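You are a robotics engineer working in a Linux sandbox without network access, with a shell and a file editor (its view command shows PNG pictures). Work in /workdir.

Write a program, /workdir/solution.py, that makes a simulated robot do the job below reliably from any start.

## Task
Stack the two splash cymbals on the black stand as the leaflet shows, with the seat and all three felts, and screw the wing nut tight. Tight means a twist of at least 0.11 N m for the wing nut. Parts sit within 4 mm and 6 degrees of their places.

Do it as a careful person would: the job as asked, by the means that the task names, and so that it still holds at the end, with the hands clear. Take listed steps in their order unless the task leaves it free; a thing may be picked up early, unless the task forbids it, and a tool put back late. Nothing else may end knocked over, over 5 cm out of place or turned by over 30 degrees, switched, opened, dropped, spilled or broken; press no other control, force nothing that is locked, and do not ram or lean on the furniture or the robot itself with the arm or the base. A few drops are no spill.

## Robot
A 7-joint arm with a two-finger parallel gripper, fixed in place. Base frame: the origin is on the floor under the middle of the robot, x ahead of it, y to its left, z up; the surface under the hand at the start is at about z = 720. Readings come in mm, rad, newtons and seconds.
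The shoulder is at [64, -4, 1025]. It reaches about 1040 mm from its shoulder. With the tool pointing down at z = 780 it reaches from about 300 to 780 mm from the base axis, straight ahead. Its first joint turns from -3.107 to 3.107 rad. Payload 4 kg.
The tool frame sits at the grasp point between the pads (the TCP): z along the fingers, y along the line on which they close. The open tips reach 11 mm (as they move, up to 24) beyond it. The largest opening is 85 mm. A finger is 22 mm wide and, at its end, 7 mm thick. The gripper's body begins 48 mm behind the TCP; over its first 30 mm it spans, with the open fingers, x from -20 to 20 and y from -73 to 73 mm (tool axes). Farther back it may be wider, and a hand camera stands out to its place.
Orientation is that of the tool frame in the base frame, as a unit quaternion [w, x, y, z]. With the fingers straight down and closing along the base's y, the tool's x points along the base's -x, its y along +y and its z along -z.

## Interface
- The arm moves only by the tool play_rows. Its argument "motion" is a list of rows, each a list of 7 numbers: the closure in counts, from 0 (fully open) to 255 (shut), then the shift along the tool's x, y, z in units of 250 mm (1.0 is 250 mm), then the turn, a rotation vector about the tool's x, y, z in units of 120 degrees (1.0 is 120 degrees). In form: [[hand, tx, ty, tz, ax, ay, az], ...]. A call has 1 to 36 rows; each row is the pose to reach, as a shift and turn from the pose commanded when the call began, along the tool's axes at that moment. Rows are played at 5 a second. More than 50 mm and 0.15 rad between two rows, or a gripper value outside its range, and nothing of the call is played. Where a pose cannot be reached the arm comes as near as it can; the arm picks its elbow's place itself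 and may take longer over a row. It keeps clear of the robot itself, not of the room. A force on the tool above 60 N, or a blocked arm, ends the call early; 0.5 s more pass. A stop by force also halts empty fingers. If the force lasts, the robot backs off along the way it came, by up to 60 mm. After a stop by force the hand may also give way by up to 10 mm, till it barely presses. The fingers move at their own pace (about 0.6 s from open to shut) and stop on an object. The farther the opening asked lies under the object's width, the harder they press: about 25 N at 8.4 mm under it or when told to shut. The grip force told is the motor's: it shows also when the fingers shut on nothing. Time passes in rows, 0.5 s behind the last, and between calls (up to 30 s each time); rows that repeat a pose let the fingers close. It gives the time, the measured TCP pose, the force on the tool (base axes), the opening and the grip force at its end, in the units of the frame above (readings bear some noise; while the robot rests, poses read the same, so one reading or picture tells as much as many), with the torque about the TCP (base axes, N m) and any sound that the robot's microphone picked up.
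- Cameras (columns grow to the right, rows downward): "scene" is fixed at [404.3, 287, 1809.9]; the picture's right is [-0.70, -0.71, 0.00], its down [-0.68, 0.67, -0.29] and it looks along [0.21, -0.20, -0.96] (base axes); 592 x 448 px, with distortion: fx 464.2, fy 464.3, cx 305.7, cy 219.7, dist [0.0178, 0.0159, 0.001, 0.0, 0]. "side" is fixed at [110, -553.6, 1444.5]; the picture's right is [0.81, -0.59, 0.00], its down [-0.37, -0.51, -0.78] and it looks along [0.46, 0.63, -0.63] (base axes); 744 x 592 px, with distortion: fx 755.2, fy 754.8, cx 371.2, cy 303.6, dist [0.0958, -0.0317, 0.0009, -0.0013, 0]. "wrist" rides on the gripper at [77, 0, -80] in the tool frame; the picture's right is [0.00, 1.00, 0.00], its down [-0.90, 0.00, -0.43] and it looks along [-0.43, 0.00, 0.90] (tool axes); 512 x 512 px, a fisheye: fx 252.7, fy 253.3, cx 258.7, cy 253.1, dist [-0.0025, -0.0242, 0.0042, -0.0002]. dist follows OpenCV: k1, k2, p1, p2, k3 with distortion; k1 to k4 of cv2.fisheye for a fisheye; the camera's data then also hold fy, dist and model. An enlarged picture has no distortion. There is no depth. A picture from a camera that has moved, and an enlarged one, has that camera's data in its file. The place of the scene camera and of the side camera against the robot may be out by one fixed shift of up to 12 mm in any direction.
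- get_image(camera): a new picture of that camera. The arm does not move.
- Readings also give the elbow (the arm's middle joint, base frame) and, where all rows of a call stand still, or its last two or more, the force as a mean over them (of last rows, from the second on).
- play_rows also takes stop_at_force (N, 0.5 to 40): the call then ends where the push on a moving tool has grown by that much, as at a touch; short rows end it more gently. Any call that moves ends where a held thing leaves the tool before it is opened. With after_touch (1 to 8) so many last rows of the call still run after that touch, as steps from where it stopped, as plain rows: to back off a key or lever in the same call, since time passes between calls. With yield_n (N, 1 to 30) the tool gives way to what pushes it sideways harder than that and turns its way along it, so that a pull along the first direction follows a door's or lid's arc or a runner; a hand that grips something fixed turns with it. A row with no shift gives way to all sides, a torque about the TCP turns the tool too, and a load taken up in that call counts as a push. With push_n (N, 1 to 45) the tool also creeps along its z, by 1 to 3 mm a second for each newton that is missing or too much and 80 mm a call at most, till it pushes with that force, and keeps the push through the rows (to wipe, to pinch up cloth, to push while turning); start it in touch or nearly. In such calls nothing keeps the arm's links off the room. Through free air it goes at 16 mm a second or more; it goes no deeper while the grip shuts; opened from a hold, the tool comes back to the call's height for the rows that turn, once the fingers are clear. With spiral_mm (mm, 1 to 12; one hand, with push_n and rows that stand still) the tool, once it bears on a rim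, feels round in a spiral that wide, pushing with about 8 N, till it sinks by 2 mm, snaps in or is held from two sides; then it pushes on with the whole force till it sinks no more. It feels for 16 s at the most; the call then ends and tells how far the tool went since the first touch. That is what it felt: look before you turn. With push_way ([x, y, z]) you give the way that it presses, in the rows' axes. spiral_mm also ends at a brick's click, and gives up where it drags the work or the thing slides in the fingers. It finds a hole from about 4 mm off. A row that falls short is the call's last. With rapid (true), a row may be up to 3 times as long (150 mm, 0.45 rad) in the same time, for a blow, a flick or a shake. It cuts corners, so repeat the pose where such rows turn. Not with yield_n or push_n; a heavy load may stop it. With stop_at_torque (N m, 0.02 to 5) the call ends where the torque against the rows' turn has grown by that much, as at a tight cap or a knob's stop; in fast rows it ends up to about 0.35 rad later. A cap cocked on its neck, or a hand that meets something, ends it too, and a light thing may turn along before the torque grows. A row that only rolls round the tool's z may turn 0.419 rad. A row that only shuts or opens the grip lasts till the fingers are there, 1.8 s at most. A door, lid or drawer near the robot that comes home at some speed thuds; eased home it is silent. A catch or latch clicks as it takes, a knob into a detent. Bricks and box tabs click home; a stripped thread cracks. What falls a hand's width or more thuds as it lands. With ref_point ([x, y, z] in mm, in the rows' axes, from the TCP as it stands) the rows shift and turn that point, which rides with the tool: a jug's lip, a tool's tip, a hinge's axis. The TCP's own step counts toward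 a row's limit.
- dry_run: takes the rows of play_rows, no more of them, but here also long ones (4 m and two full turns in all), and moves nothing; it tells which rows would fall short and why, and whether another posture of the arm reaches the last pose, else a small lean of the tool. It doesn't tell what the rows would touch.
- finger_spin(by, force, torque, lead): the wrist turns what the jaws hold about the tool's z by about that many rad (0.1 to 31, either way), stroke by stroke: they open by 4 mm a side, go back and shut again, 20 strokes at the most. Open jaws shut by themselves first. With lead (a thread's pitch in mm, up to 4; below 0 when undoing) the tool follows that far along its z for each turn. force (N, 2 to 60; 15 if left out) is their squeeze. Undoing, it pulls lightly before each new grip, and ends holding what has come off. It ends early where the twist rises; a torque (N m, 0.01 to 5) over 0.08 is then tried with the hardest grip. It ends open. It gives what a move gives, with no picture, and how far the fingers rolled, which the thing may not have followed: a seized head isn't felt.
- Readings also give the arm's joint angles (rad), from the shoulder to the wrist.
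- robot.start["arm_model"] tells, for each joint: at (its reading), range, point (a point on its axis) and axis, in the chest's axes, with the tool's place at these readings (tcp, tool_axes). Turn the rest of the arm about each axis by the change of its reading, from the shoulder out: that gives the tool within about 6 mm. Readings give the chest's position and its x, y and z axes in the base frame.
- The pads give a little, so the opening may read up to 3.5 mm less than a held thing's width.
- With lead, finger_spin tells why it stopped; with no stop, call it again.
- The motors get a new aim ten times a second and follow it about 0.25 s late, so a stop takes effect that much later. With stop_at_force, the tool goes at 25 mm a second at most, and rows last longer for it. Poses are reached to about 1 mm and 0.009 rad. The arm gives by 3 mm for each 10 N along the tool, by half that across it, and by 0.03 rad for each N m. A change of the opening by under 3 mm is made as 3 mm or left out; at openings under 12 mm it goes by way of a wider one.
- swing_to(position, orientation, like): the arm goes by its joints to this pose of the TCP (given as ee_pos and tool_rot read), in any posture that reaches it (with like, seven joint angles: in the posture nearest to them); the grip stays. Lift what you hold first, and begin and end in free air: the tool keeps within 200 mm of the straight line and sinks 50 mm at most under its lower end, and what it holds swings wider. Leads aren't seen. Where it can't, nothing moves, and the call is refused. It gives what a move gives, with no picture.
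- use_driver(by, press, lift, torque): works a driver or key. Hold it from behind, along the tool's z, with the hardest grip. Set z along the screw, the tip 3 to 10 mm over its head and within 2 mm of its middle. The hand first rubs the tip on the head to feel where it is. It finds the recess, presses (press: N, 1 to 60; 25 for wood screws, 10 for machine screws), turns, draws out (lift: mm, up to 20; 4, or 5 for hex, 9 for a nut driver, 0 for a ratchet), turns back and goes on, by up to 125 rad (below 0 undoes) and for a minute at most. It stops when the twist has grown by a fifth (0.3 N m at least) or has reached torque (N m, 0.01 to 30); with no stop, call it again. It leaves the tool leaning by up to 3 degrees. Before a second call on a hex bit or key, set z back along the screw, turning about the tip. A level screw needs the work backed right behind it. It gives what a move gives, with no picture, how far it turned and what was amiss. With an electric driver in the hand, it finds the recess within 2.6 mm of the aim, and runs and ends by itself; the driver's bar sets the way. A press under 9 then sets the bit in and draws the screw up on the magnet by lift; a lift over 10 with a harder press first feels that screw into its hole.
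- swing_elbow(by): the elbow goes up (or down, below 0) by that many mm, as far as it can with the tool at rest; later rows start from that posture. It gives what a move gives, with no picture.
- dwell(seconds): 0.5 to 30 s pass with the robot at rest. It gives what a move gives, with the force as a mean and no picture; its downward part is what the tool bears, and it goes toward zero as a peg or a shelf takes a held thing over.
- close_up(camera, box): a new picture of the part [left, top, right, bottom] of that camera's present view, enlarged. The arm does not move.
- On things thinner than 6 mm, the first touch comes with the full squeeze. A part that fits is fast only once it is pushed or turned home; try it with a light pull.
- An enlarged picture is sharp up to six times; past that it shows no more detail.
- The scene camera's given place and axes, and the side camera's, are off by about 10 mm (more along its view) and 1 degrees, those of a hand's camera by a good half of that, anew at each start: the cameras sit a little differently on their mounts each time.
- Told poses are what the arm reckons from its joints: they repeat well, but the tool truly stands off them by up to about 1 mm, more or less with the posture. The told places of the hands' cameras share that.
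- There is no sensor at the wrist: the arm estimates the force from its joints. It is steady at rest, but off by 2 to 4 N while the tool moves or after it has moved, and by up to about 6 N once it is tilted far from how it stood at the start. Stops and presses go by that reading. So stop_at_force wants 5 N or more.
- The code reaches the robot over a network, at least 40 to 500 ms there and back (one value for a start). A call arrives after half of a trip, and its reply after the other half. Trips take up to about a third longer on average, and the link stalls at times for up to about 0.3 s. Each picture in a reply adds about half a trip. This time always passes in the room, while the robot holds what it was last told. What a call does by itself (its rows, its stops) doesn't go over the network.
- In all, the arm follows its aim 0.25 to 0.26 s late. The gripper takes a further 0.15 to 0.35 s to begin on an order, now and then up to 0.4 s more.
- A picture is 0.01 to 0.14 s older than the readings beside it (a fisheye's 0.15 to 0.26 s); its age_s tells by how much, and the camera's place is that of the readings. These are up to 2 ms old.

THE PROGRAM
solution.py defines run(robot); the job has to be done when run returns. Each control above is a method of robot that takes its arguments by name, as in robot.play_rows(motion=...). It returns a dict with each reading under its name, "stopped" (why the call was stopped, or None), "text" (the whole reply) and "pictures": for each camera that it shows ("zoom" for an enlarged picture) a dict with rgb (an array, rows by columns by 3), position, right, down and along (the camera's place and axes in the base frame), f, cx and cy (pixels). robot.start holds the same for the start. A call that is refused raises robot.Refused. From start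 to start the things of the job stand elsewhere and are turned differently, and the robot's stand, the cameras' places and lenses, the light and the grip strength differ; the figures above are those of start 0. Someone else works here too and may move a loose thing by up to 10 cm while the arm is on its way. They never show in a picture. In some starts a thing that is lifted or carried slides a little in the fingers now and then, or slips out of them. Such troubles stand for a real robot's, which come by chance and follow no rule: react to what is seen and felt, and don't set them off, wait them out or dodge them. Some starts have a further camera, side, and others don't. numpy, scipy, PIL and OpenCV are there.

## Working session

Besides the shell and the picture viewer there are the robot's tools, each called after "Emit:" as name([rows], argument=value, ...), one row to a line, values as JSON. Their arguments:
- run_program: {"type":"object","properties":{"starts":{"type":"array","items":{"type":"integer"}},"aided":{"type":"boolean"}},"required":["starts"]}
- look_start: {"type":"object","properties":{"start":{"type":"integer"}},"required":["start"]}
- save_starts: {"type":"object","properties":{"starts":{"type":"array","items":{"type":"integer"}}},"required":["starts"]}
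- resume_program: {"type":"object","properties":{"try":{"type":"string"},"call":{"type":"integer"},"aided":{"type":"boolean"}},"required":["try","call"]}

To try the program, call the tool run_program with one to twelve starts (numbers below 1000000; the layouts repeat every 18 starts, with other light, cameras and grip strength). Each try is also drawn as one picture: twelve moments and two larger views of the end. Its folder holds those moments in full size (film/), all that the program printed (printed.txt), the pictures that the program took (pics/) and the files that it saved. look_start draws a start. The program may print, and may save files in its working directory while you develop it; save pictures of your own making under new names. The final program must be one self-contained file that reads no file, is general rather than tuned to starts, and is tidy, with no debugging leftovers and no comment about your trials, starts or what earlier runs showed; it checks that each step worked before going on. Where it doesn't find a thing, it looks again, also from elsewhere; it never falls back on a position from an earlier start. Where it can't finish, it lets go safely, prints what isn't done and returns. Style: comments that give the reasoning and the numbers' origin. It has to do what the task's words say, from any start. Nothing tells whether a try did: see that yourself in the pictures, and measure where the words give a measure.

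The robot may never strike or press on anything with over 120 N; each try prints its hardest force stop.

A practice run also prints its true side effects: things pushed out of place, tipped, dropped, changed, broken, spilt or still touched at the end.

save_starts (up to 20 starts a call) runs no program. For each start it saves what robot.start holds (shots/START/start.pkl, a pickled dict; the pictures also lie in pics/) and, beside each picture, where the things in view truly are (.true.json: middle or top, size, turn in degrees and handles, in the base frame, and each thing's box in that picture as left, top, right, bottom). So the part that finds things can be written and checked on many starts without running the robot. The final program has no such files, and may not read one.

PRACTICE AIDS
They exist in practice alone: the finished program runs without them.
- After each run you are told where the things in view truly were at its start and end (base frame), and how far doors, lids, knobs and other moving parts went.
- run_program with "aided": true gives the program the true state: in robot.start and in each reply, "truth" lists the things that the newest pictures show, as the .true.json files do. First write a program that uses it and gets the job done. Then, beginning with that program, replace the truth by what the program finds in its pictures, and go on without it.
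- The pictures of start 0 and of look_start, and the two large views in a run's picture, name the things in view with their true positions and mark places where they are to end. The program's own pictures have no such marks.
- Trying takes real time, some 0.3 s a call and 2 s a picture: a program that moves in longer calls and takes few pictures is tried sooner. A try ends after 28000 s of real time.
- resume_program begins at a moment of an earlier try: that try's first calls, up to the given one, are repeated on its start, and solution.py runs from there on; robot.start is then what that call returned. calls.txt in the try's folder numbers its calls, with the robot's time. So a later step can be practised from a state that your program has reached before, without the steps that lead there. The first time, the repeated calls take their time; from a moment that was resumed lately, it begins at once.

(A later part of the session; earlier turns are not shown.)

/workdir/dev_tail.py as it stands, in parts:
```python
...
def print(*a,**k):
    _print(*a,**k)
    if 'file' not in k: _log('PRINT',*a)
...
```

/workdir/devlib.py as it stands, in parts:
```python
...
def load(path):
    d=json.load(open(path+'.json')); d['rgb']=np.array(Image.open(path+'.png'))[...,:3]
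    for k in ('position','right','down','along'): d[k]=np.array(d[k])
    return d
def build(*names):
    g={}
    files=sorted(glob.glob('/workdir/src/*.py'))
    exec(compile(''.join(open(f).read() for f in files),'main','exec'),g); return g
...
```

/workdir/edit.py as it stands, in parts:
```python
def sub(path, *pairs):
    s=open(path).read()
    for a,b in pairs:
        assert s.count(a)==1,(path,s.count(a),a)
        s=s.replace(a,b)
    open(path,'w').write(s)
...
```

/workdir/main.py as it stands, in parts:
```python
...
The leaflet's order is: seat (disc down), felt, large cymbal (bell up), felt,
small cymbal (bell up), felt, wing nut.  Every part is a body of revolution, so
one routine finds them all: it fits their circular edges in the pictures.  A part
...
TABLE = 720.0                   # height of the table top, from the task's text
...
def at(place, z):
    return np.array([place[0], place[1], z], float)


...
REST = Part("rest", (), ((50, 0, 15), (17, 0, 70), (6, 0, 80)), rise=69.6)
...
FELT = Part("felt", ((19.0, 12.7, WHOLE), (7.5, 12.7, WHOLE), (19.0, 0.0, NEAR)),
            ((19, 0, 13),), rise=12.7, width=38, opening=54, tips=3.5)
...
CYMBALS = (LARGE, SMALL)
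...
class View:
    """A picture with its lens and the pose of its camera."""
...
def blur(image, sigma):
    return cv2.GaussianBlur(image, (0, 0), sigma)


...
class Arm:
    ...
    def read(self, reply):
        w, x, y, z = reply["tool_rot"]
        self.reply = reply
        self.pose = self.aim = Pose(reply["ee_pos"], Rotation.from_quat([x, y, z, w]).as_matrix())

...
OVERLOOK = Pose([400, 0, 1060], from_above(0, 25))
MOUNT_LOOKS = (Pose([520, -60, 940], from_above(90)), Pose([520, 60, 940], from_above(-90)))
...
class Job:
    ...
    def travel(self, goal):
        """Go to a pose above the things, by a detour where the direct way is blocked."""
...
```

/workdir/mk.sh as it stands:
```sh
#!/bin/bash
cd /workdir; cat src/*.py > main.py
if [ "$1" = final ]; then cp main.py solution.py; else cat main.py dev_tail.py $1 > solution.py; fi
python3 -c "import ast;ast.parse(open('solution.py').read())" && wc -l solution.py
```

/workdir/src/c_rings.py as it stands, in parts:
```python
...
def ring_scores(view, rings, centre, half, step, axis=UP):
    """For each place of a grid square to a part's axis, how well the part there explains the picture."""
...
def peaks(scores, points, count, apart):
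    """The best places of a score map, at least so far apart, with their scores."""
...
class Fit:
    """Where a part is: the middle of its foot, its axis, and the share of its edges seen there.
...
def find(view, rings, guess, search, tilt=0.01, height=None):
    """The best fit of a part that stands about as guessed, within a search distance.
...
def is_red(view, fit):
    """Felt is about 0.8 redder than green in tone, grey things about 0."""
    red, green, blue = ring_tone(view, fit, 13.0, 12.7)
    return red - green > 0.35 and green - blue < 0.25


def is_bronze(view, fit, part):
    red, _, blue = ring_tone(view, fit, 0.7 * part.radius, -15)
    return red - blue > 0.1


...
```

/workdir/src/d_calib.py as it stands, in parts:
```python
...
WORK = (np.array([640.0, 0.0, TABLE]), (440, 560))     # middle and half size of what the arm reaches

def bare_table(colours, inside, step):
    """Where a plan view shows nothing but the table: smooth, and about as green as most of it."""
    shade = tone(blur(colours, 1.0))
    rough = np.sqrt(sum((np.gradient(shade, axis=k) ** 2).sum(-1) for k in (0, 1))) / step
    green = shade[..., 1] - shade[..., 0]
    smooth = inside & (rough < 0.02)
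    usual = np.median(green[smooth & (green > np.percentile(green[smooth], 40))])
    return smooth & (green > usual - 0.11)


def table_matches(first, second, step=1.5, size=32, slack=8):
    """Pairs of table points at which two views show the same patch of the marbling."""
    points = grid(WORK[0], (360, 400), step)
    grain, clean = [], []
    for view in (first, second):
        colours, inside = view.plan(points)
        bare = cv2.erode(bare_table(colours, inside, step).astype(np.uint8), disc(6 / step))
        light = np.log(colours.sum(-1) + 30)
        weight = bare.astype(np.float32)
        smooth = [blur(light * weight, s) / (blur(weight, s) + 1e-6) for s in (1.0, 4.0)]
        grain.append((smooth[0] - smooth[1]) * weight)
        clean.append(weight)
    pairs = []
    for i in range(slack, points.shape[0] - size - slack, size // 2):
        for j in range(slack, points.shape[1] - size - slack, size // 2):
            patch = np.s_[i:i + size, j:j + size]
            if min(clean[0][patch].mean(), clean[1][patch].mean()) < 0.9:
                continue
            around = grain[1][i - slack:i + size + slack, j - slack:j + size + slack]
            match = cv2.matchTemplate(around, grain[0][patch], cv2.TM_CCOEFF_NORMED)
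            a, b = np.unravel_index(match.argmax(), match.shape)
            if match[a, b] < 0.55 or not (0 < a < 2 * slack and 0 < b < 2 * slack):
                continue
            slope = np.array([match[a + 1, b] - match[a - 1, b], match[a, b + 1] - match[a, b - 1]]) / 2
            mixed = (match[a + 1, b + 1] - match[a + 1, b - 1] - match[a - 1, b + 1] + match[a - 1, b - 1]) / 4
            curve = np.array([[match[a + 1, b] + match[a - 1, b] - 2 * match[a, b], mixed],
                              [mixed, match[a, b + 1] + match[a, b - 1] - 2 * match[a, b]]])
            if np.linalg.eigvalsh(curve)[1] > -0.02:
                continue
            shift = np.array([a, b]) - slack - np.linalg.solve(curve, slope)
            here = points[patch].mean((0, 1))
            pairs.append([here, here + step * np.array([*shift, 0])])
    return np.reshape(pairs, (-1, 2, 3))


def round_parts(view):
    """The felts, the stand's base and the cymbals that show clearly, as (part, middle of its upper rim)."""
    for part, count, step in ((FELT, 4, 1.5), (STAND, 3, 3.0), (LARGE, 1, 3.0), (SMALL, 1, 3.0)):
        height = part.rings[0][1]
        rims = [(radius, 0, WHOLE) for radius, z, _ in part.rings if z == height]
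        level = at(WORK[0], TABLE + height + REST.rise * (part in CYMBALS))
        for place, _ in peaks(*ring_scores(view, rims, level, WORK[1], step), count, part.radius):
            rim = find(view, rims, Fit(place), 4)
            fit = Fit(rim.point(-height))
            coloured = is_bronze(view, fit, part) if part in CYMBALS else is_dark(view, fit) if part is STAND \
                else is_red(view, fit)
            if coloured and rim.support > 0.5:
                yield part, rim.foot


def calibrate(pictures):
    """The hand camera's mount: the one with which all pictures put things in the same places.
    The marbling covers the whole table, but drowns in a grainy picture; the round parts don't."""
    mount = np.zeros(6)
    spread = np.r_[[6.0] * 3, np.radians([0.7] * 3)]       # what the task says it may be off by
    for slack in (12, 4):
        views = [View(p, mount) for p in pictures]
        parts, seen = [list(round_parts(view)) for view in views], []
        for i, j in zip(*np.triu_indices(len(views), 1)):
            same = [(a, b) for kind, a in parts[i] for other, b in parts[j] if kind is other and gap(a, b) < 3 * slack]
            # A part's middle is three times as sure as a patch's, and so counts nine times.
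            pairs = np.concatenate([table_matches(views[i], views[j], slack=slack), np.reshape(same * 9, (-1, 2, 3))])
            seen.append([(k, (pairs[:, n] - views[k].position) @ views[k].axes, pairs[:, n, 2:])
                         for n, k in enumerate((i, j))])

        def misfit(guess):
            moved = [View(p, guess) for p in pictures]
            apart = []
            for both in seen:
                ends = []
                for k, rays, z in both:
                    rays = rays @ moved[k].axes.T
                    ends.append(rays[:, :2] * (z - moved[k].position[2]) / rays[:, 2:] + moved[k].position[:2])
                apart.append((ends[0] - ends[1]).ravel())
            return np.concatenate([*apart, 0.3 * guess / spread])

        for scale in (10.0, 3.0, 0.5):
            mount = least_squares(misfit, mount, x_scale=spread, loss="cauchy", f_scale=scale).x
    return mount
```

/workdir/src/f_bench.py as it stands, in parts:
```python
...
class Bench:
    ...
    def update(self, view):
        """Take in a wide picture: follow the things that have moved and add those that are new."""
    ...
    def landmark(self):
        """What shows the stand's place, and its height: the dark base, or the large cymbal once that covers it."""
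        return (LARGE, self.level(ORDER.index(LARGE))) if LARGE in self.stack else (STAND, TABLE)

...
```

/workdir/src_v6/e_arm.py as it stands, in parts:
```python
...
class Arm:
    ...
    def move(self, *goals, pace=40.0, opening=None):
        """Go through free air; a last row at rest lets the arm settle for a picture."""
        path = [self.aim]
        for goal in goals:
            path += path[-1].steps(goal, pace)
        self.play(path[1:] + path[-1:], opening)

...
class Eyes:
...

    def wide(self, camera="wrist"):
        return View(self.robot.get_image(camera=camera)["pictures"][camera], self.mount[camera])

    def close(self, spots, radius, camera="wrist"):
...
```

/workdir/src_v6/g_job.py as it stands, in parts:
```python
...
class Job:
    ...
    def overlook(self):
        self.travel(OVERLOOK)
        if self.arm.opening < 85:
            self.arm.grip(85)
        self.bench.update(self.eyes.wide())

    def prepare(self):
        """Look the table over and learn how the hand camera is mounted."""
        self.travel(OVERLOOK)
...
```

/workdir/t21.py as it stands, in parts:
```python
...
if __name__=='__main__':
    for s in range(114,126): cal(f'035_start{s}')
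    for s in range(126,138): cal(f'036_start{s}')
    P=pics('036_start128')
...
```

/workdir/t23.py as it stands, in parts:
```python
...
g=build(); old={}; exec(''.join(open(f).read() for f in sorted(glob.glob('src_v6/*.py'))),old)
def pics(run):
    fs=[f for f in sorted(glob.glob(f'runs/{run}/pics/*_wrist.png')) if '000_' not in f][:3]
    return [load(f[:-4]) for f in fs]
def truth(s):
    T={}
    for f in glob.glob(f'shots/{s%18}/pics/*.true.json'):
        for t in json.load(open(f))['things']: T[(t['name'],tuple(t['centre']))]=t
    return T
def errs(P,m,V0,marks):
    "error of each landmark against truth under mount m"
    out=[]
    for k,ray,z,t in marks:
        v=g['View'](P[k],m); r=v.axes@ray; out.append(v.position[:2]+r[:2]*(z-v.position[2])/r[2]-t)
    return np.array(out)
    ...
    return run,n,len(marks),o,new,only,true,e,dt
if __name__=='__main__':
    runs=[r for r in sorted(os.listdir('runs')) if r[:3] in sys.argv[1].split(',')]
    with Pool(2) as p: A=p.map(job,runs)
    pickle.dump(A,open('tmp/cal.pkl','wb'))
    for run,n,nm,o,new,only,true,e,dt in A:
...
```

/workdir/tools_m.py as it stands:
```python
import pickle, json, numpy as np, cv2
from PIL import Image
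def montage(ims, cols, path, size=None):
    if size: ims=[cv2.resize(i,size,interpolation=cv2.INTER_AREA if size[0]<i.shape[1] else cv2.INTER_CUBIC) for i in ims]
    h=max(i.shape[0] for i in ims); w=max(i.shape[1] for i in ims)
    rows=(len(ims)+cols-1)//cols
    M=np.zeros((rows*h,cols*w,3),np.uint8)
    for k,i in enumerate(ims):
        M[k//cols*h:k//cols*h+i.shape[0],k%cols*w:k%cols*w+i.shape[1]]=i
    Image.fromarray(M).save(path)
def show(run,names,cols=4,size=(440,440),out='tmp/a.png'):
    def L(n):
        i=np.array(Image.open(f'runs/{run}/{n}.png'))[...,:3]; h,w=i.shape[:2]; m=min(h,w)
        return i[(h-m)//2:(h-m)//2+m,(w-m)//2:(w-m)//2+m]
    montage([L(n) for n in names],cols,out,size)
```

```bash
cd /workdir && cat > t24.py <<'E'
from t23 import *
A=pickle.load(open('tmp/cal.pkl','rb'))
src=open('src/d_calib.py').read()
f=src[src.index('def round_parts'):src.index('def calibrate')].replace('yield part, rim.foot','yield part, rim.foot, rim.support').replace('round_parts','rp')
exec(f,g)
R=[]
for run,n,nm,o,new,only,true,e,dt in A:
    s=int(run[-3:]); P=pics(run); T=truth(s)
    for k,p in enumerate(P):
        v=g['View'](p,true)
        for part,q,sup in g['rp'](v):
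            c=[np.array(c[:2]) for nme,c in T if part.name.split()[0] in nme]
            d=min((q[:2]-x for x in c),key=np.linalg.norm)
            off=np.degrees(np.arccos(g['unit'](q-v.position)@v.axes[:,2]))
            R.append((s,k,part.name,sup,off,np.linalg.norm(d),d@g['unit'](q[:2]-v.position[:2])))
for name in ('felt','stand','large cymbal','small cymbal'):
    for k in range(3):
        a=np.array([r[3:] for r in R if r[2]==name and r[1]==k])
        if len(a): print(name,k,len(a),'sup',np.percentile(a[:,0],[10,50]),'err',np.percentile(a[:,2],[50,90,100]),'radial mean %.1f'%np.median(a[:,3]))
for r in R:
    if r[5]>4: print(r[:3],np.array(r[3:]))
E
OMP_NUM_THREADS=1 python3 t24.py
```

```text
felt 0 65 sup [0.57 0.66] err [0.73 1.8  2.26] radial mean -0.3
felt 1 62 sup [0.55 0.66] err [  1.09   2.88 241.67] radial mean -0.3
felt 2 60 sup [0.55 0.67] err [  1.25   3.16 294.62] radial mean -0.3
stand 0 24 sup [0.64 0.73] err [  1.55   5.25 367.56] radial mean 1.3
stand 1 20 sup [0.68 0.73] err [ 3.11  5.68 27.24] radial mean 2.5
stand 2 20 sup [0.66 0.74] err [ 3.09  4.45 74.  ] radial mean 2.8
large cymbal 0 24 sup [0.88 0.95] err [0.88 2.22 4.05] radial mean 0.2
large cymbal 2 24 sup [0.55 0.78] err [0.77 3.31 5.08] radial mean -0.2
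small cymbal 0 24 sup [0.77 0.89] err [1.64 2.85 4.09] radial mean 0.7
small cymbal 1 21 sup [0.58 0.76] err [1.36 2.24 2.9 ] radial mean 0.6
(115, 0, 'stand') [ 0.77 33.39  4.55  4.54]
(115, 1, 'stand') [ 0.75 41.88  6.35  5.85]
(117, 2, 'felt') [ 0.51 12.92  5.19 -4.6 ]
(117, 2, 'felt') [ 0.56 19.98  5.03 -3.48]
(118, 1, 'stand') [ 0.69 37.11  4.59  4.46]
(118, 2, 'stand') [ 0.71 37.75  4.4   4.31]
(121, 1, 'stand') [ 0.6  51.39  5.6  -5.56]
(121, 2, 'stand') [ 0.85 33.95  4.07  3.61]
(123, 0, 'stand') [ 0.66 22.65  4.16  3.76]
(123, 0, 'stand') [  0.51  40.86 278.54 248.24]
(123, 0, 'large cymbal') [ 0.63 45.02  4.05  2.69]
(123, 2, 'large cymbal') [ 0.55 36.42  5.08  4.27]
(127, 1, 'felt') [  0.61  57.18 241.67 234.93]
(128, 1, 'felt') [ 0.82 58.27  6.35 -0.13]
(128, 1, 'stand') [ 0.93 26.47 27.24  6.54]
(128, 2, 'stand') [ 0.89 26.86 74.   62.36]
(131, 0, 'stand') [ 0.63 35.15  5.55  5.55]
(131, 0, 'stand') [  0.52  53.2  367.56 325.43]
(131, 2, 'felt') [  0.59  41.42 294.62 292.4 ]
(132, 1, 'stand') [ 0.77 43.52  5.4   4.28]
(132, 2, 'felt') [ 0.86 42.47  4.76 -4.47]
(132, 2, 'felt') [ 0.89 44.97  5.01 -3.39]
(132, 2, 'stand') [ 0.73 24.47  4.86  4.42]
(133, 0, 'small cymbal') [ 0.81 50.9   4.09  3.53]
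(136, 0, 'stand') [ 0.68 31.63  4.35  4.35]
(136, 1, 'stand') [ 0.72 36.81  4.27  4.26]
(137, 2, 'stand') [ 0.71 38.19  4.1   4.09]/workdir/t24.py:14: RuntimeWarning: invalid value encountered in arccos
  off=np.degrees(np.arccos(g['unit'](q-v.position)@v.axes[:,2]))
```

```bash
cd /workdir && python3 - <<'E'
from devlib import *
a=load('runs/033_start112/pics/039_wrist')['rgb'].astype(float); b=load('runs/033_start112/pics/040_wrist')['rgb'].astype(float)
print('difference of two pictures from one pose',(a-b)[100:300,150:350].std())
E
python3 - <<'E'
import sys; sys.path.insert(0,'/workdir')
s=open('/workdir/src/d_calib.py').read()
i,j=s.index('def round_parts'),s.index('def calibrate')
s=s[:i]+'''def round_parts(view):
    """The felts and cymbals that show clearly, as (part, place)."""
    for part, count, z, step in ((FELT, 4, TABLE, 1.5), *((cymbal, 1, TABLE + REST.rise, 3.0) for cymbal in CYMBALS)):
        for place, _ in peaks(*ring_scores(view, part.rings, at(WORK[0], z), WORK[1], step), count, 25):
            fit = find(view, part.rings, Fit(place), 4)
            if fit.support > 0.6 and (is_red(view, fit) if part is FELT else is_bronze(view, fit, part)):
                yield part, fit.foot


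'''+s[j:]
open('/workdir/src/d_calib.py','w').write(s)
E
cat > t25.py <<'E'
from t23 import *
src=open('src/d_calib.py').read()
def variant(lo,hi,size,thr,bl):
    t=src[src.index('def table_matches'):src.index('def round_parts')].replace('(1.0, 4.0)',f'({lo}, {hi})').replace('size=32',f'size={size}').replace('< 0.55',f'< {thr}').replace('> -0.02',f'> -{0.02/lo**2*thr/0.55}').replace('bare_table(colours,',f'bare_table(blur(colours,{bl}),')
    return t
VAR=[(1.0,4.0,32,0.55,0.01),(1.0,4.0,48,0.3,1.0),(1.5,6.0,40,0.4,1.0),(2.0,8.0,48,0.45,1.0)]
def job(run):
    s=int(run.split('start')[1]); P=pics(run); T=truth(s)
    exec(variant(*VAR[0]),g); new=g['calibrate'](P)
    V=[g['View'](p,new) for p in P]; marks=[]
    for k,v in enumerate(V):
        for part,p in g['round_parts'](v):
            c=[np.array(c[:2]) for nme,c in T if part.name.split()[0] in nme and np.hypot(*(p[:2]-c[:2]))<14]
            if c: marks.append((k,(p-v.position)@v.axes,p[2],c[0]))
    true=least_squares(lambda m:errs(P,m,V,marks).ravel(),new,x_scale=[6,6,6,.01,.01,.01],loss='cauchy',f_scale=1).x
    M=[true,new]; N=[]
    tm=g['table_matches']; g['table_matches']=lambda *a,**k:np.zeros((0,2,3)); M.append(g['calibrate'](P))
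    rp=g['round_parts']; g['round_parts']=lambda v:[]
    for v in VAR:
        exec(variant(*v),g); m=g['calibrate'](P); M.append(m)
        N.append(len(g['table_matches'](g['View'](P[0],m),g['View'](P[1],m),slack=4)))
    g['round_parts']=rp
    return run,len(marks),N,np.array(M),[np.sqrt((errs(P,m,V,marks)**2).sum(1).mean()) for m in M]
if __name__=='__main__':
    runs=[f'035_start{s}' for s in (114,115,117,120,121,124)]+[f'036_start{s}' for s in (126,128,132,133,135,136)]
    with Pool(2) as p: A=p.map(job,runs)
    np.set_printoptions(precision=1)
    print('true, both, parts only, variants of marbling only')
    for run,n,N,M,e in A: print(run[-3:],n,N,'z',M[:,2],'rms',np.array(e))
E
OMP_NUM_THREADS=1 timeout 570 python3 t25.py 2>&1 | grep -v Warn
```

```text
difference of two pictures from one pose 2.7008925059855473
true, both, parts only, variants of marbling only
114 10 [49, 73, 125, 82] z [4.2 5.4 5.7 4.6 4.5 5.2 4.2] rms [1.5 1.8 2.6 1.5 1.5 1.7 1.8]
115 12 [56, 77, 116, 79] z [ 4.7 -1.6 -5.  -0.6 -0.4 -1.2 -0.9] rms [ 1.5  6.4 10.8  5.   4.6  5.4  5.4]
117 4 [45, 41, 84, 46] z [15.6 16.2 15.6 14.2 13.7 15.5 14.5] rms [0.6 2.8 4.1 2.7 2.4 3.3 4.9]
120 4 [205, 83, 143, 84] z [-2.8  1.9  0.1  1.7  1.9  1.8  1.4] rms [0.4 3.8 2.5 4.  4.2 3.9 4.1]
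121 12 [36, 65, 121, 71] z [4.6 4.3 4.6 2.9 3.4 3.9 3.5] rms [1.2 1.8 2.4 2.4 2.2 1.9 2.1]
124 6 [178, 91, 153, 93] z [-6.7 -4.3 -3.5 -4.4 -4.4 -4.9 -4.6] rms [1.5 2.2 2.3 2.1 2.2 2.  2.1]
126 11 [239, 88, 159, 87] z [-8.3 -9.4 -9.8 -9.3 -9.1 -9.5 -8.8] rms [1.4 2.1 2.7 2.1 2.  2.1 1.9]
128 13 [4, 52, 98, 74] z [-14.1  -9.9  -9.2  -1.6 -10.8 -10.3  -9.3] rms [ 2.5  4.   4.5 10.   3.2  3.4  4.1]
132 11 [122, 70, 121, 68] z [9.1 6.4 9.7 6.5 7.2 6.8 6.5] rms [2.9 3.7 4.3 4.  3.9 4.  4.1]
133 7 [2, 44, 90, 71] z [-4.2 -5.5  0.  -6.2 -4.4 -3.2 -2.6] rms [1.9 2.4 6.5 2.7 2.5 2.3 2.9]
135 11 [13, 45, 90, 53] z [-5.2 -2.5 -7.  -5.8 -2.7 -2.7 -2.1] rms [ 4.1  3.3 18.2  5.   3.7  3.1  2.4]
136 12 [126, 68, 111, 65] z [-0.2 -0.5 -0.5 -0.8 -0.4 -0.1  0.2] rms [0.7 1.  1.2 1.1 0.9 1.  1.1]
```

```bash
cd /workdir && cat > x_cal.py <<'E'

def _run(robot):
    job=Job(robot); out=[]
    for pose in (OVERLOOK,*MOUNT_LOOKS):
        job.travel(pose)
        out.append([robot.get_image(camera='wrist') for _ in range(4)])
    _pk.dump([[dict(picture=r['pictures']['wrist'],truth=r.get('truth'),t=r['t'],q=r.get('joint angles')) for r in o] for o in out],open('cal.pkl','wb'))
E
./mk.sh x_cal.py
```

```text
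1875 solution.py
```

Emit:
run_program(starts=[115,128,135], aided=true)

```text
start 115: the program ran to its end; ended at 27 s after 15 calls; force stops 0; side effects: none; picture: runs/037_start115/film.png
truly, at the start (base frame, mm): cymbal stand middle [721.0, 21.0, 795.0], turned -75.0 degrees; cymbal seat middle [532.0, 287.0, 743.0], turned 95.0 degrees; cymbal felt middle [654.0, -151.0, 726.0], turned 170.0 degrees; large splash cymbal middle [666.0, 321.0, 780.0], turned -111.0 degrees; cymbal felt middle [738.0, -150.0, 726.0], turned -6.0 degrees; small splash cymbal middle [841.0, -268.0, 781.0], turned -89.0 degrees; cymbal felt middle [737.0, 193.0, 726.0], turned -162.0 degrees; wing nut middle [891.0, 19.0, 732.0], turned 173.0 degrees; cymbal rest middle [841.0, -268.0, 760.0], turned -89.0 degrees
truly, at the end (base frame, mm): cymbal stand middle [721.0, 21.0, 795.0], turned -75.0 degrees; cymbal seat middle [532.0, 287.0, 743.0], turned 95.0 degrees; cymbal felt middle [654.0, -151.0, 726.0], turned 170.0 degrees; large splash cymbal middle [666.0, 321.0, 780.0], turned -111.0 degrees; cymbal felt middle [738.0, -150.0, 726.0], turned -6.0 degrees; small splash cymbal middle [841.0, -268.0, 781.0], turned -89.0 degrees; cymbal felt middle [737.0, 193.0, 726.0], turned -162.0 degrees; wing nut middle [891.0, 19.0, 732.0], turned 173.0 degrees; cymbal rest middle [666.0, 321.0, 760.0], turned -111.0 degrees
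Traceback (most recent call last):
  File "solution.py", line 1863, in run
    try: _run(_Rob(robot))
         ~~~~^^^^^^^^^^^^^
  File "solution.py", line 1875, in _run
    _pk.dump([[dict(picture=r['pictures']['wrist'],truth=r.get('truth'),t=r['t'],q=r.get('joint angles')) for r in o] for o in out],open('cal.pkl','wb'))
                                                                          ~^^^^^
KeyError: 't'

start 128: the program ran to its end; ended at 26 s after 15 calls; force stops 0; side effects: none; picture: runs/037_start128/film.png
truly, at the start (base frame, mm): cymbal stand middle [599.0, -30.0, 795.0], turned 130.0 degrees; cymbal seat middle [450.0, 62.0, 743.0], turned 169.0 degrees; cymbal felt middle [468.0, -171.0, 726.0], turned 17.0 degrees; large splash cymbal middle [586.0, 341.0, 780.0], turned -67.0 degrees; cymbal felt middle [595.0, -181.0, 726.0], turned 98.0 degrees; small splash cymbal middle [628.0, -275.0, 781.0], turned -90.0 degrees; cymbal felt middle [629.0, 200.0, 726.0], turned -172.0 degrees; wing nut middle [444.0, -98.0, 732.0], turned -23.0 degrees; cymbal rest middle [628.0, -275.0, 760.0], turned -90.0 degrees
truly, at the end (base frame, mm): cymbal stand middle [599.0, -30.0, 795.0], turned 130.0 degrees; cymbal seat middle [450.0, 62.0, 743.0], turned 169.0 degrees; cymbal felt middle [468.0, -171.0, 726.0], turned 17.0 degrees; large splash cymbal middle [586.0, 341.0, 780.0], turned -67.0 degrees; cymbal felt middle [595.0, -181.0, 726.0], turned 98.0 degrees; small splash cymbal middle [628.0, -275.0, 781.0], turned -90.0 degrees; cymbal felt middle [629.0, 200.0, 726.0], turned -172.0 degrees; wing nut middle [444.0, -98.0, 732.0], turned -23.0 degrees; cymbal rest middle [586.0, 341.0, 760.0], turned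 -67.0 degrees; cymbal rest middle [628.0, -275.0, 760.0], turned -90.0 degrees
Traceback (most recent call last):
  File "solution.py", line 1863, in run
    try: _run(_Rob(robot))
         ~~~~^^^^^^^^^^^^^
  File "solution.py", line 1875, in _run
    _pk.dump([[dict(picture=r['pictures']['wrist'],truth=r.get('truth'),t=r['t'],q=r.get('joint angles')) for r in o] for o in out],open('cal.pkl','wb'))
                                                                          ~^^^^^
KeyError: 't'

start 135: the program ran to its end; ended at 27 s after 15 calls; force stops 0; side effects: none; picture: runs/037_start135/film.png
truly, at the start (base frame, mm): cymbal stand middle [711.0, 27.0, 795.0], turned -98.0 degrees; cymbal seat middle [455.0, 236.0, 743.0], turned 101.0 degrees; cymbal felt middle [564.0, 67.0, 726.0], turned -95.0 degrees; large splash cymbal middle [517.0, 408.0, 780.0], turned -97.0 degrees; cymbal felt middle [555.0, -39.0, 726.0], turned 130.0 degrees; small splash cymbal middle [548.0, -189.0, 781.0], turned -81.0 degrees; cymbal felt middle [469.0, 30.0, 726.0], turned 131.0 degrees; wing nut middle [378.0, -103.0, 732.0], turned 129.0 degrees; cymbal rest middle [517.0, 408.0, 760.0], turned -97.0 degrees; cymbal rest middle [548.0, -189.0, 760.0], turned -81.0 degrees; leaflet middle [782.0, 345.0, 853.0], turned -84.0 degrees
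truly, at the end (base frame, mm): cymbal stand middle [711.0, 27.0, 795.0], turned -98.0 degrees; cymbal seat middle [455.0, 236.0, 743.0], turned 101.0 degrees; cymbal felt middle [564.0, 67.0, 726.0], turned -95.0 degrees; large splash cymbal middle [517.0, 408.0, 780.0], turned -97.0 degrees; cymbal felt middle [555.0, -39.0, 726.0], turned 130.0 degrees; small splash cymbal middle [548.0, -189.0, 781.0], turned -81.0 degrees; cymbal felt middle [469.0, 30.0, 726.0], turned 131.0 degrees; wing nut middle [378.0, -103.0, 732.0], turned 129.0 degrees; cymbal rest middle [548.0, -189.0, 760.0], turned -81.0 degrees; cymbal rest middle [517.0, 408.0, 760.0], turned -97.0 degrees; leaflet middle [782.0, 345.0, 853.0], turned -84.0 degrees
Traceback (most recent call last):
  File "solution.py", line 1863, in run
    try: _run(_Rob(robot))
         ~~~~^^^^^^^^^^^^^
  File "solution.py", line 1875, in _run
    _pk.dump([[dict(picture=r['pictures']['wrist'],truth=r.get('truth'),t=r['t'],q=r.get('joint angles')) for r in o] for o in out],open('cal.pkl','wb'))
                                                                          ~^^^^^
KeyError: 't'
```

```bash
cd /workdir && ./mk.sh final >/dev/null; cat src_v6/*.py > solution.py; cat > t26.py <<'E'
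from devlib import *
for f in sorted(glob.glob('runs/037_*/cal.pkl')):
    D=pickle.load(open(f,'rb')); print(f)
    for o in D:
        G=[cv2.GaussianBlur(np.asarray(r['picture']['rgb'],np.float32).sum(-1),(0,0),1)[20:270,120:400] for r in o]
        out=[]
        for a in G[:-1]:
            W=np.eye(2,3,dtype=np.float32); _,W=cv2.findTransformECC(G[-1],a,W,cv2.MOTION_EUCLIDEAN); out.append('(%.2f %.2f %.2f°)'%(W[0,2],W[1,2],np.degrees(W[1,0])))
        print('  t',[r['t'] for r in o],'age',[r['picture'].get('age_s') for r in o],*out,'dpos',np.abs(np.array(o[0]['picture']['position'])-o[-1]['picture']['position']).max().round(2))
E
python3 t26.py
```

```text
(no output)
```

```bash
cd /workdir && cat > t26.py <<'E'
from devlib import *
for d in sorted(glob.glob('runs/037_*')):
    P=[load(f[:-4]) for f in sorted(glob.glob(d+'/pics/*_wrist.png')) if '000_' not in f]; print(d,len(P),' '.join(l.split()[1] for l in open(d+'/calls.txt')))
    for k in (0,4,8):
        o=P[k:k+4]
        G=[cv2.GaussianBlur(p['rgb'].astype(np.float32).sum(-1),(0,0),1)[20:270,120:400] for p in o]
        out=[]
        for a in G[:-1]:
            W=np.eye(2,3,dtype=np.float32); _,W=cv2.findTransformECC(G[-1],a,W,cv2.MOTION_EUCLIDEAN); out.append('(%.2f %.2f %.2f°)'%(W[0,2],W[1,2],np.degrees(W[1,0])))
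        print('  age',[p.get('age_s') for p in o],*out,'dpos',np.abs(o[0]['position']-o[-1]['position']).max().round(2),o[0]['position'],o[0]['along'])
E
python3 t26.py
```

```text
runs/037_start115 12 8.1 8.2 8.4 8.6 8.8 14.5 14.7 14.9 15.1 15.4 26.0 26.1 26.3 26.5 26.7
  age [0.236, 0.236, 0.226, 0.24] (-0.04 -0.13 0.04°) (0.16 -0.15 0.04°) (0.00 -0.01 0.00°) dpos 0.1 [ 436.8    0.9 1165.1] [-0.01  0.   -1.  ]
  age [0.223, 0.237, 0.227, 0.227] (0.22 -0.01 0.03°) (0.18 0.01 0.02°) (0.11 0.05 0.01°) dpos 0.2 [ 520.7   17.5 1019.7] [ 0.01 -0.43 -0.9 ]
  age [0.242, 0.219, 0.242, 0.233] (0.01 0.12 -0.02°) (0.01 0.01 -0.01°) (0.01 -0.01 -0.00°) dpos 0.1 [ 521.1  -17.  1020. ] [ 0.    0.43 -0.9 ]
runs/037_start128 12 7.7 7.9 8.0 8.2 8.3 14.0 14.1 14.3 14.4 14.6 25.2 25.3 25.4 25.6 25.8
  age [0.173, 0.166, 0.192, 0.175] (0.14 -0.01 0.03°) (0.10 -0.04 0.02°) (0.01 -0.03 0.01°) dpos 0.1 [ 435.    -0.3 1164.8] [-0.01  0.   -1.  ]
  age [0.19, 0.183, 0.177, 0.193] (-0.10 -0.15 0.00°) (0.03 -0.07 0.01°) (-0.03 0.04 -0.01°) dpos 0.1 [ 519.    17.  1019.5] [-0.   -0.43 -0.9 ]
  age [0.191, 0.174, 0.177, 0.17] (-0.52 0.29 -0.07°) (-0.17 0.03 -0.02°) (-0.03 0.01 0.00°) dpos 0.1 [ 517.9  -17.3 1020.6] [ 0.    0.43 -0.9 ]
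runs/037_start135 12 8.1 8.3 8.5 8.8 9.0 14.8 14.9 15.2 15.4 15.7 26.3 26.4 26.7 26.9 27.2
  age [0.219, 0.217, 0.225, 0.232] (-0.07 -0.05 -0.02°) (0.00 0.05 -0.00°) (0.01 0.05 0.00°) dpos 0.1 [ 436.     1.9 1165.2] [-0.01 -0.01 -1.  ]
  age [0.245, 0.22, 0.227, 0.225] (0.19 -0.10 0.02°) (0.08 0.02 -0.00°) (0.04 0.02 -0.00°) dpos 0.2 [ 520.6   17.8 1020.4] [-0.01 -0.43 -0.9 ]
  age [0.245, 0.219, 0.227, 0.235] (0.02 -0.10 -0.01°) (0.04 -0.02 -0.00°) (-0.03 -0.02 0.00°) dpos 0.1 [ 520.2  -16.  1019.6] [-0.    0.43 -0.9 ]
```

```bash
cd /workdir && cp src/d_calib.py tmp/d_calib_parts.py && cat > t27.py <<'E'
from t25 import *
rp=g['round_parts']
for d in sorted(glob.glob('runs/037_*')):
    s=int(d[-3:]); T=truth(s)
    A=[load(f[:-4]) for f in sorted(glob.glob(d+'/pics/*_wrist.png')) if '000_' not in f]
    one=[A[k+3] for k in (0,4,8)]
    avg=[dict(A[k+3],rgb=np.mean([p['rgb'] for p in A[k:k+4]],0)) for k in (0,4,8)]
    g['round_parts']=lambda v:[]
    res=[]
    for name,P in (('one',one),('avg',avg)):
        for v in VAR[:3]:
            exec(variant(*v),g); m=g['calibrate'](P); V=[g['View'](p,m) for p in P]
            Q=[g['table_matches'](V[i],V[j],slack=4) for i,j in ((0,1),(0,2),(1,2))]
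            res.append((name,v,m,[len(q) for q in Q],np.array([np.median(np.linalg.norm(q[:,0]-q[:,1],axis=1)) if len(q) else -1 for q in Q])))
    marks=[]
    for k,v in enumerate(V):
        for part,p in rp(v):
            c=[np.array(c[:2]) for nme,c in T if part.name.split()[0] in nme and np.hypot(*(p[:2]-c[:2]))<14]
            if c: marks.append((k,(p-v.position)@v.axes,p[2],c[0]))
    true=least_squares(lambda m:errs(avg,m,V,marks).ravel(),m,x_scale=[6,6,6,.01,.01,.01],loss='cauchy',f_scale=1).x
    print(s,'true',true[:3],np.degrees(true[3:]),'rms %.1f'%np.sqrt((errs(avg,true,V,marks)**2).sum(1).mean()))
    for name,v,m,n,r in res: print('  ',name,v[:4],m[:3],np.degrees(m[3:]),n,r,'rms %.1f'%np.sqrt((errs(avg,m,V,marks)**2).sum(1).mean()))
    if s==115:
        E=errs(avg,m,V,marks)
        for k in range(3): print('   view',k,' '.join('(%d,%d):%.1f,%.1f'%(*t,*e) for (kk,_,_,t),e in zip(marks,E) if kk==k))
E
OMP_NUM_THREADS=1 timeout 570 python3 t27.py 2>&1 | grep -v Warn
```

```text
115 true [4.13 2.36 4.06] [ 1.26  0.25 -0.01] rms 1.5
   one (1.0, 4.0, 32, 0.55) [2.45 0.11 1.69] [ 0.98  0.49 -0.25] [47, 30, 52] [1.17 0.6  0.62] rms 2.6
   one (1.0, 4.0, 48, 0.3) [1.87 0.29 0.84] [ 0.96  0.51 -0.02] [70, 54, 51] [1.04 0.82 0.58] rms 3.1
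   one (1.5, 6.0, 40, 0.4) [2.35 0.48 1.16] [ 1.    0.49 -0.23] [114, 93, 76] [1.19 1.14 0.63] rms 3.0
   avg (1.0, 4.0, 32, 0.55) [2.67 0.32 1.36] [ 1.    0.49 -0.44] [163, 137, 126] [0.82 0.68 0.42] rms 3.3
   avg (1.0, 4.0, 48, 0.3) [ 1.84 -0.35  1.54] [ 0.9   0.55 -0.18] [78, 69, 50] [0.56 0.59 0.3 ] rms 2.6
   avg (1.5, 6.0, 40, 0.4) [2.68 0.26 1.49] [ 1.    0.47 -0.4 ] [124, 110, 76] [0.84 0.74 0.47] rms 3.1
   view 0 (654,-151):2.0,1.4 (738,-150):2.7,1.3 (737,193):1.5,1.7 (666,321):1.4,1.5 (841,-268):4.1,2.7
   view 1 (654,-151):1.6,1.2 (738,-150):2.7,1.0 (841,-268):5.1,0.9
   view 2 (654,-151):1.9,1.4 (737,193):1.5,1.7 (738,-150):3.4,0.1 (666,321):0.9,2.9
128 true [  3.6    5.49 -13.12] [ 0.34 -0.21 -0.91] rms 2.3
   one (1.0, 4.0, 32, 0.55) [ 0.77  0.14 -0.06] [-0.03  0.08  0.02] [1, 0, 0] [ 0.21 -1.   -1.  ] rms 11.1
   one (1.0, 4.0, 48, 0.3) [  2.09   5.11 -11.57] [ 0.3  -0.02 -0.62] [67, 36, 44] [0.8  0.52 0.58] rms 2.7
   one (1.5, 6.0, 40, 0.4) [  2.18   5.15 -11.46] [ 0.31 -0.04 -0.62] [112, 82, 95] [1.22 1.21 0.95] rms 2.8
   avg (1.0, 4.0, 32, 0.55) [  2.45   5.01 -10.9 ] [ 0.31 -0.11 -0.48] [129, 108, 110] [0.74 0.64 0.63] rms 3.0
   avg (1.0, 4.0, 48, 0.3) [  2.45   5.06 -11.04] [ 0.31 -0.11 -0.5 ] [106, 82, 77] [0.48 0.4  0.42] rms 2.9
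   avg (1.5, 6.0, 40, 0.4) [  2.49   5.47 -11.56] [ 0.35 -0.11 -0.51] [166, 126, 118] [0.83 0.63 0.68] rms 2.7
135 true [-0.49  0.52 -1.44] [0.11 0.67 0.57] rms 1.7
   one (1.0, 4.0, 32, 0.55) [ 1.12 -0.7  -3.83] [-0.07  0.45  0.28] [15, 16, 34] [1.2  0.68 0.82] rms 2.2
   one (1.0, 4.0, 48, 0.3) [ 1.81 -1.13 -2.58] [-0.1   0.37  0.26] [50, 28, 36] [1.19 1.   0.85] rms 1.9
   one (1.5, 6.0, 40, 0.4) [ 1.59 -1.09 -3.08] [-0.11  0.37  0.34] [90, 62, 70] [1.32 1.23 1.07] rms 1.9
   avg (1.0, 4.0, 32, 0.55) [ 1.4  -1.23 -2.65] [-0.1  0.4  0.3] [126, 81, 109] [0.8  0.75 0.66] rms 1.8
   avg (1.0, 4.0, 48, 0.3) [ 2.02 -1.42 -2.05] [-0.1   0.36  0.17] [65, 38, 38] [0.54 0.57 0.58] rms 2.0
   avg (1.5, 6.0, 40, 0.4) [ 1.82 -1.38 -2.31] [-0.1   0.38  0.17] [115, 69, 74] [0.85 0.85 0.8 ] rms 2.1
```

```bash
cd /workdir && cp src_v6/c_rings.py src_v6/d_calib.py src_v6/f_bench.py src/ && python3 - <<'E'
import sys; sys.path.insert(0,'/workdir')
from edit import sub
sub('/workdir/src/d_calib.py',('size=32','size=48'),
("bare_table(colours, inside, step).astype","bare_table(blur(colours, 1.0), inside, step).astype"),
("            if match[a, b] < 0.55 or not","            # The marbling is faint, so grain may weaken a true match to 0.3; chance gives about 0.2.\n            if match[a, b] < 0.3 or not"),
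("[1] > -0.02:","[1] > -0.011:       # a streak alone fixes no place"))
sub('/workdir/src/e_arm.py',('''    def wide(self, camera="wrist"):
        return View(self.robot.get_image(camera=camera)["pictures"][camera], self.mount[camera])
''','''    def wide(self, count=1):
        """The hand camera's whole view; the mean of several pictures has less grain."""
        pictures = [self.robot.get_image(camera="wrist")["pictures"]["wrist"] for _ in range(count)]
        return View({**pictures[-1], "rgb": np.mean([p["rgb"] for p in pictures], axis=0)}, self.mount["wrist"])
'''))
sub('/workdir/src/g_job.py',('''        self.travel(OVERLOOK)
        views = [self.eyes.wide()]
        self.bench.update(views[0])
        for pose in MOUNT_LOOKS:
            self.travel(pose)
            views.append(self.eyes.wide())
''','''        views = []
        for pose in (OVERLOOK, *MOUNT_LOOKS):
            self.travel(pose)
            self.arm.move(self.arm.aim)     # a picture is up to 0.26 s old, so the arm has to have settled
            views.append(self.eyes.wide(4))
            if pose is OVERLOOK:
                self.bench.update(views[0])
'''))
E
grep -n "\.wide(" src/*.py; awk 'length>120' src/*.py
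cat > t28.py <<'E'
from devlib import *
from multiprocessing import Pool
import os
g=build(); old={}; exec(''.join(open(f).read() for f in sorted(glob.glob('src_v6/*.py'))),old)
def job(run):
    fs=[f for f in sorted(glob.glob(f'runs/{run}/pics/*_wrist.png')) if '000_' not in f][:3]
    P=[load(f[:-4]) for f in fs]
    if len(P)<3 or abs(P[1]['position'][2]-1020)>5 or abs(P[2]['position'][2]-1020)>5: return None
    m=g['calibrate'](P); o=old['calibrate'](P); V=[g['View'](p,m) for p in P]
    n=[len(g['table_matches'](V[i],V[j],slack=4)) for i,j in ((0,1),(0,2),(1,2))]
    a=P[0]['rgb'].astype(np.float32)[100:300,120:400].mean(-1); d=a-cv2.GaussianBlur(a,(0,0),1.0)
    # chance level: best correlation between unrelated patches
    return run,np.median(np.abs(d))*1.48/np.median(a)*100,np.median(a),n,m,o
if __name__=='__main__':
    R={}
    for r in sorted(os.listdir('runs')):
        if '022'<=r[:3]<='036': R.setdefault(r.split('start')[1],r)
    with Pool(2) as p: A=[a for a in p.map(job,list(R.values())) if a]
    print(len(A),'grain % percentiles',np.percentile([a[1] for a in A],[0,25,50,75,90,100]))
    for a in sorted(A,key=lambda a:-a[1])[:8]: print(a[0],'grain %.2f bright %d'%a[1:3],a[3])
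    print('fewest',sorted(sum(a[3]) for a in A)[:8])
    for a in A:
        if np.abs(a[4][:3]-a[5][:3]).max()>1.5: print(a[0],a[4][:3],a[5][:3],a[3])
    print('largest z',sorted(round(float(a[4][2])) for a in A)[:4],sorted(round(float(a[4][2])) for a in A)[-4:])
E
OMP_NUM_THREADS=1 timeout 570 python3 t28.py
```

```text
src/g_job.py:144:        self.bench.update(self.eyes.wide())
src/g_job.py:152:            views.append(self.eyes.wide(4))
src/g_job.py:179:                    self.bench.update(self.eyes.wide())
85 grain % percentiles [0.32 0.52 0.62 0.81 1.06 1.57]
036_start128 grain 1.57 bright 118 [52, 30, 34]
036_start133 grain 1.46 bright 113 [44, 25, 36]
023_start74 grain 1.20 bright 151 [48, 31, 32]
022_start66 grain 1.19 bright 161 [87, 49, 43]
023_start79 grain 1.18 bright 153 [62, 37, 37]
023_start81 grain 1.18 bright 142 [28, 18, 32]
035_start121 grain 1.12 bright 115 [65, 69, 58]
022_start58 grain 1.11 bright 174 [54, 37, 32]
fewest [1, 78, 89, 105, 106, 107, 107, 111]
022_start62 [ 4.63  4.75 -2.88] [ 4.62  5.55 -4.45] [66, 40, 41]
022_start64 [ 4.15 13.44 14.02] [ 6.23 10.92  5.39] [51, 48, 39]
023_start72 [-1.48  3.54  3.02] [-2.17  1.89  4.41] [58, 50, 40]
023_start74 [ 2.5  -2.01  5.74] [3.16 0.19 3.63] [48, 31, 32]
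027_start90 [-2.36  1.97  0.23] [ 8.91 -1.41 -6.08] [1, 0, 0]
036_start128 [  2.76   7.94 -10.77] [ 4.46 -1.82 -1.59] [52, 30, 34]
036_start133 [-3.2   4.1  -4.43] [-1.93  5.57 -6.16] [44, 25, 36]
036_start135 [ 1.5  -4.1  -2.71] [ 1.28 -3.53 -5.83] [45, 30, 37]
largest z [-15, -13, -13, -13] [14, 15, 15, 16]
```

```bash
cd /workdir && cat > t29.py <<'E'
from t28 import *
ims=[]
for run in ('027_start90','022_start64'):
    fs=[f for f in sorted(glob.glob(f'runs/{run}/pics/*_wrist.png')) if '000_' not in f][:3]
    P=[load(f[:-4]) for f in fs]; ims.append(np.hstack([p['rgb'] for p in P]))
    print(run,[l[:110] for l in open(f'runs/{run}/log.txt') if 'MOUNT' in l],pickle.load(open(f'runs/{run}/data.pkl','rb'))[1]['wrist'].round(3))
    for name,G in (('old',old),('new',g)):
        m=G['calibrate'](P)
        for mm,sl in ((np.zeros(6),12),(np.zeros(6),24),(m,4)):
            V=[G['View'](p,mm) for p in P]
            Q=[G['table_matches'](V[i],V[j],slack=sl) for i,j in ((0,1),(0,2),(1,2))]
            print(' ',name,sl,mm[:3],np.degrees(mm[3:]),[len(q) for q in Q],[np.median(q[:,1]-q[:,0],axis=0)[:2].round(1).tolist() for q in Q if len(q)],[round(float(np.median(np.linalg.norm(q[:,1]-q[:,0],axis=1))),1) for q in Q if len(q)])
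Image.fromarray(np.vstack(ims)).resize((1152,768)).save('tmp/v.png')
E
OMP_NUM_THREADS=1 python3 t29.py; tail -3 runs/027_start90/printed.txt runs/022_start64/printed.txt
```

```text
027_start90 [" 785.2 MOUNT {'wrist': array([ 8.9, -1.4, -6.1,  0. ,  0. , -0. ]), 'scene': array([ -2.9, -10.4,   4. ,   0. "] [ 8.91 -1.41 -6.08  0.01  0.01 -0.  ]
  old 12 [0. 0. 0.] [0. 0. 0.] [2, 0, 0] [[-2.0, -16.8]] [16.9]
  old 24 [0. 0. 0.] [0. 0. 0.] [133, 95, 81] [[-1.6, -19.6], [18.6, -3.1], [19.7, 15.7]] [19.7, 18.9, 25.2]
  old 4 [ 8.91 -1.41 -6.08] [ 0.77  0.32 -0.2 ] [153, 106, 101] [[-0.2, -0.1], [-0.1, 0.2], [0.1, 0.1]] [0.7, 0.6, 0.4]
  new 12 [0. 0. 0.] [0. 0. 0.] [1, 0, 0] [[3.0, 7.9]] [8.5]
  new 24 [0. 0. 0.] [0. 0. 0.] [59, 48, 30] [[-1.2, -19.9], [18.5, -2.6], [20.0, 15.8]] [20.0, 18.8, 25.3]
  new 4 [-2.36  1.97  0.23] [-0.24 -0.32 -0.05] [1, 0, 0] [[0.1, 0.1]] [0.1]
022_start64 [" 638.6 MOUNT {'wrist': array([ 6.2, 10.9,  5.4, -0. , -0. , -0. ]), 'scene': array([-5. ,  0.4, -0.1,  0. ,  0"] [ 6.23 10.93  5.38 -0.02 -0.01 -0.  ]
  old 12 [0. 0. 0.] [0. 0. 0.] [0, 2, 0] [[-15.5, -16.6]] [22.7]
  old 24 [0. 0. 0.] [0. 0. 0.] [115, 93, 66] [[-22.8, 16.4], [-14.9, -20.7], [7.9, -34.1]] [30.1, 25.7, 35.0]
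  old 4 [ 6.23 10.92  5.39] [-0.94 -0.36 -0.23] [166, 117, 111] [[-0.3, 0.0], [-0.1, 0.1], [0.1, 0.3]] [0.7, 0.6, 0.6]
  new 12 [0. 0. 0.] [0. 0. 0.] [1, 4, 1] [[17.0, 3.8], [-15.2, -17.0], [8.2, 12.8]] [17.4, 22.9, 15.2]
  new 24 [0. 0. 0.] [0. 0. 0.] [64, 45, 32] [[-23.0, 16.7], [-15.1, -21.0], [7.9, -34.3]] [29.4, 25.9, 35.2]
  new 4 [ 4.15 13.44 14.02] [-0.08 -0.18 -0.12] [51, 48, 39] [[-3.3, -1.7], [-1.7, 0.4], [1.8, 2.4]] [4.1, 1.9, 3.0]tail: option used in invalid context -- 3
```

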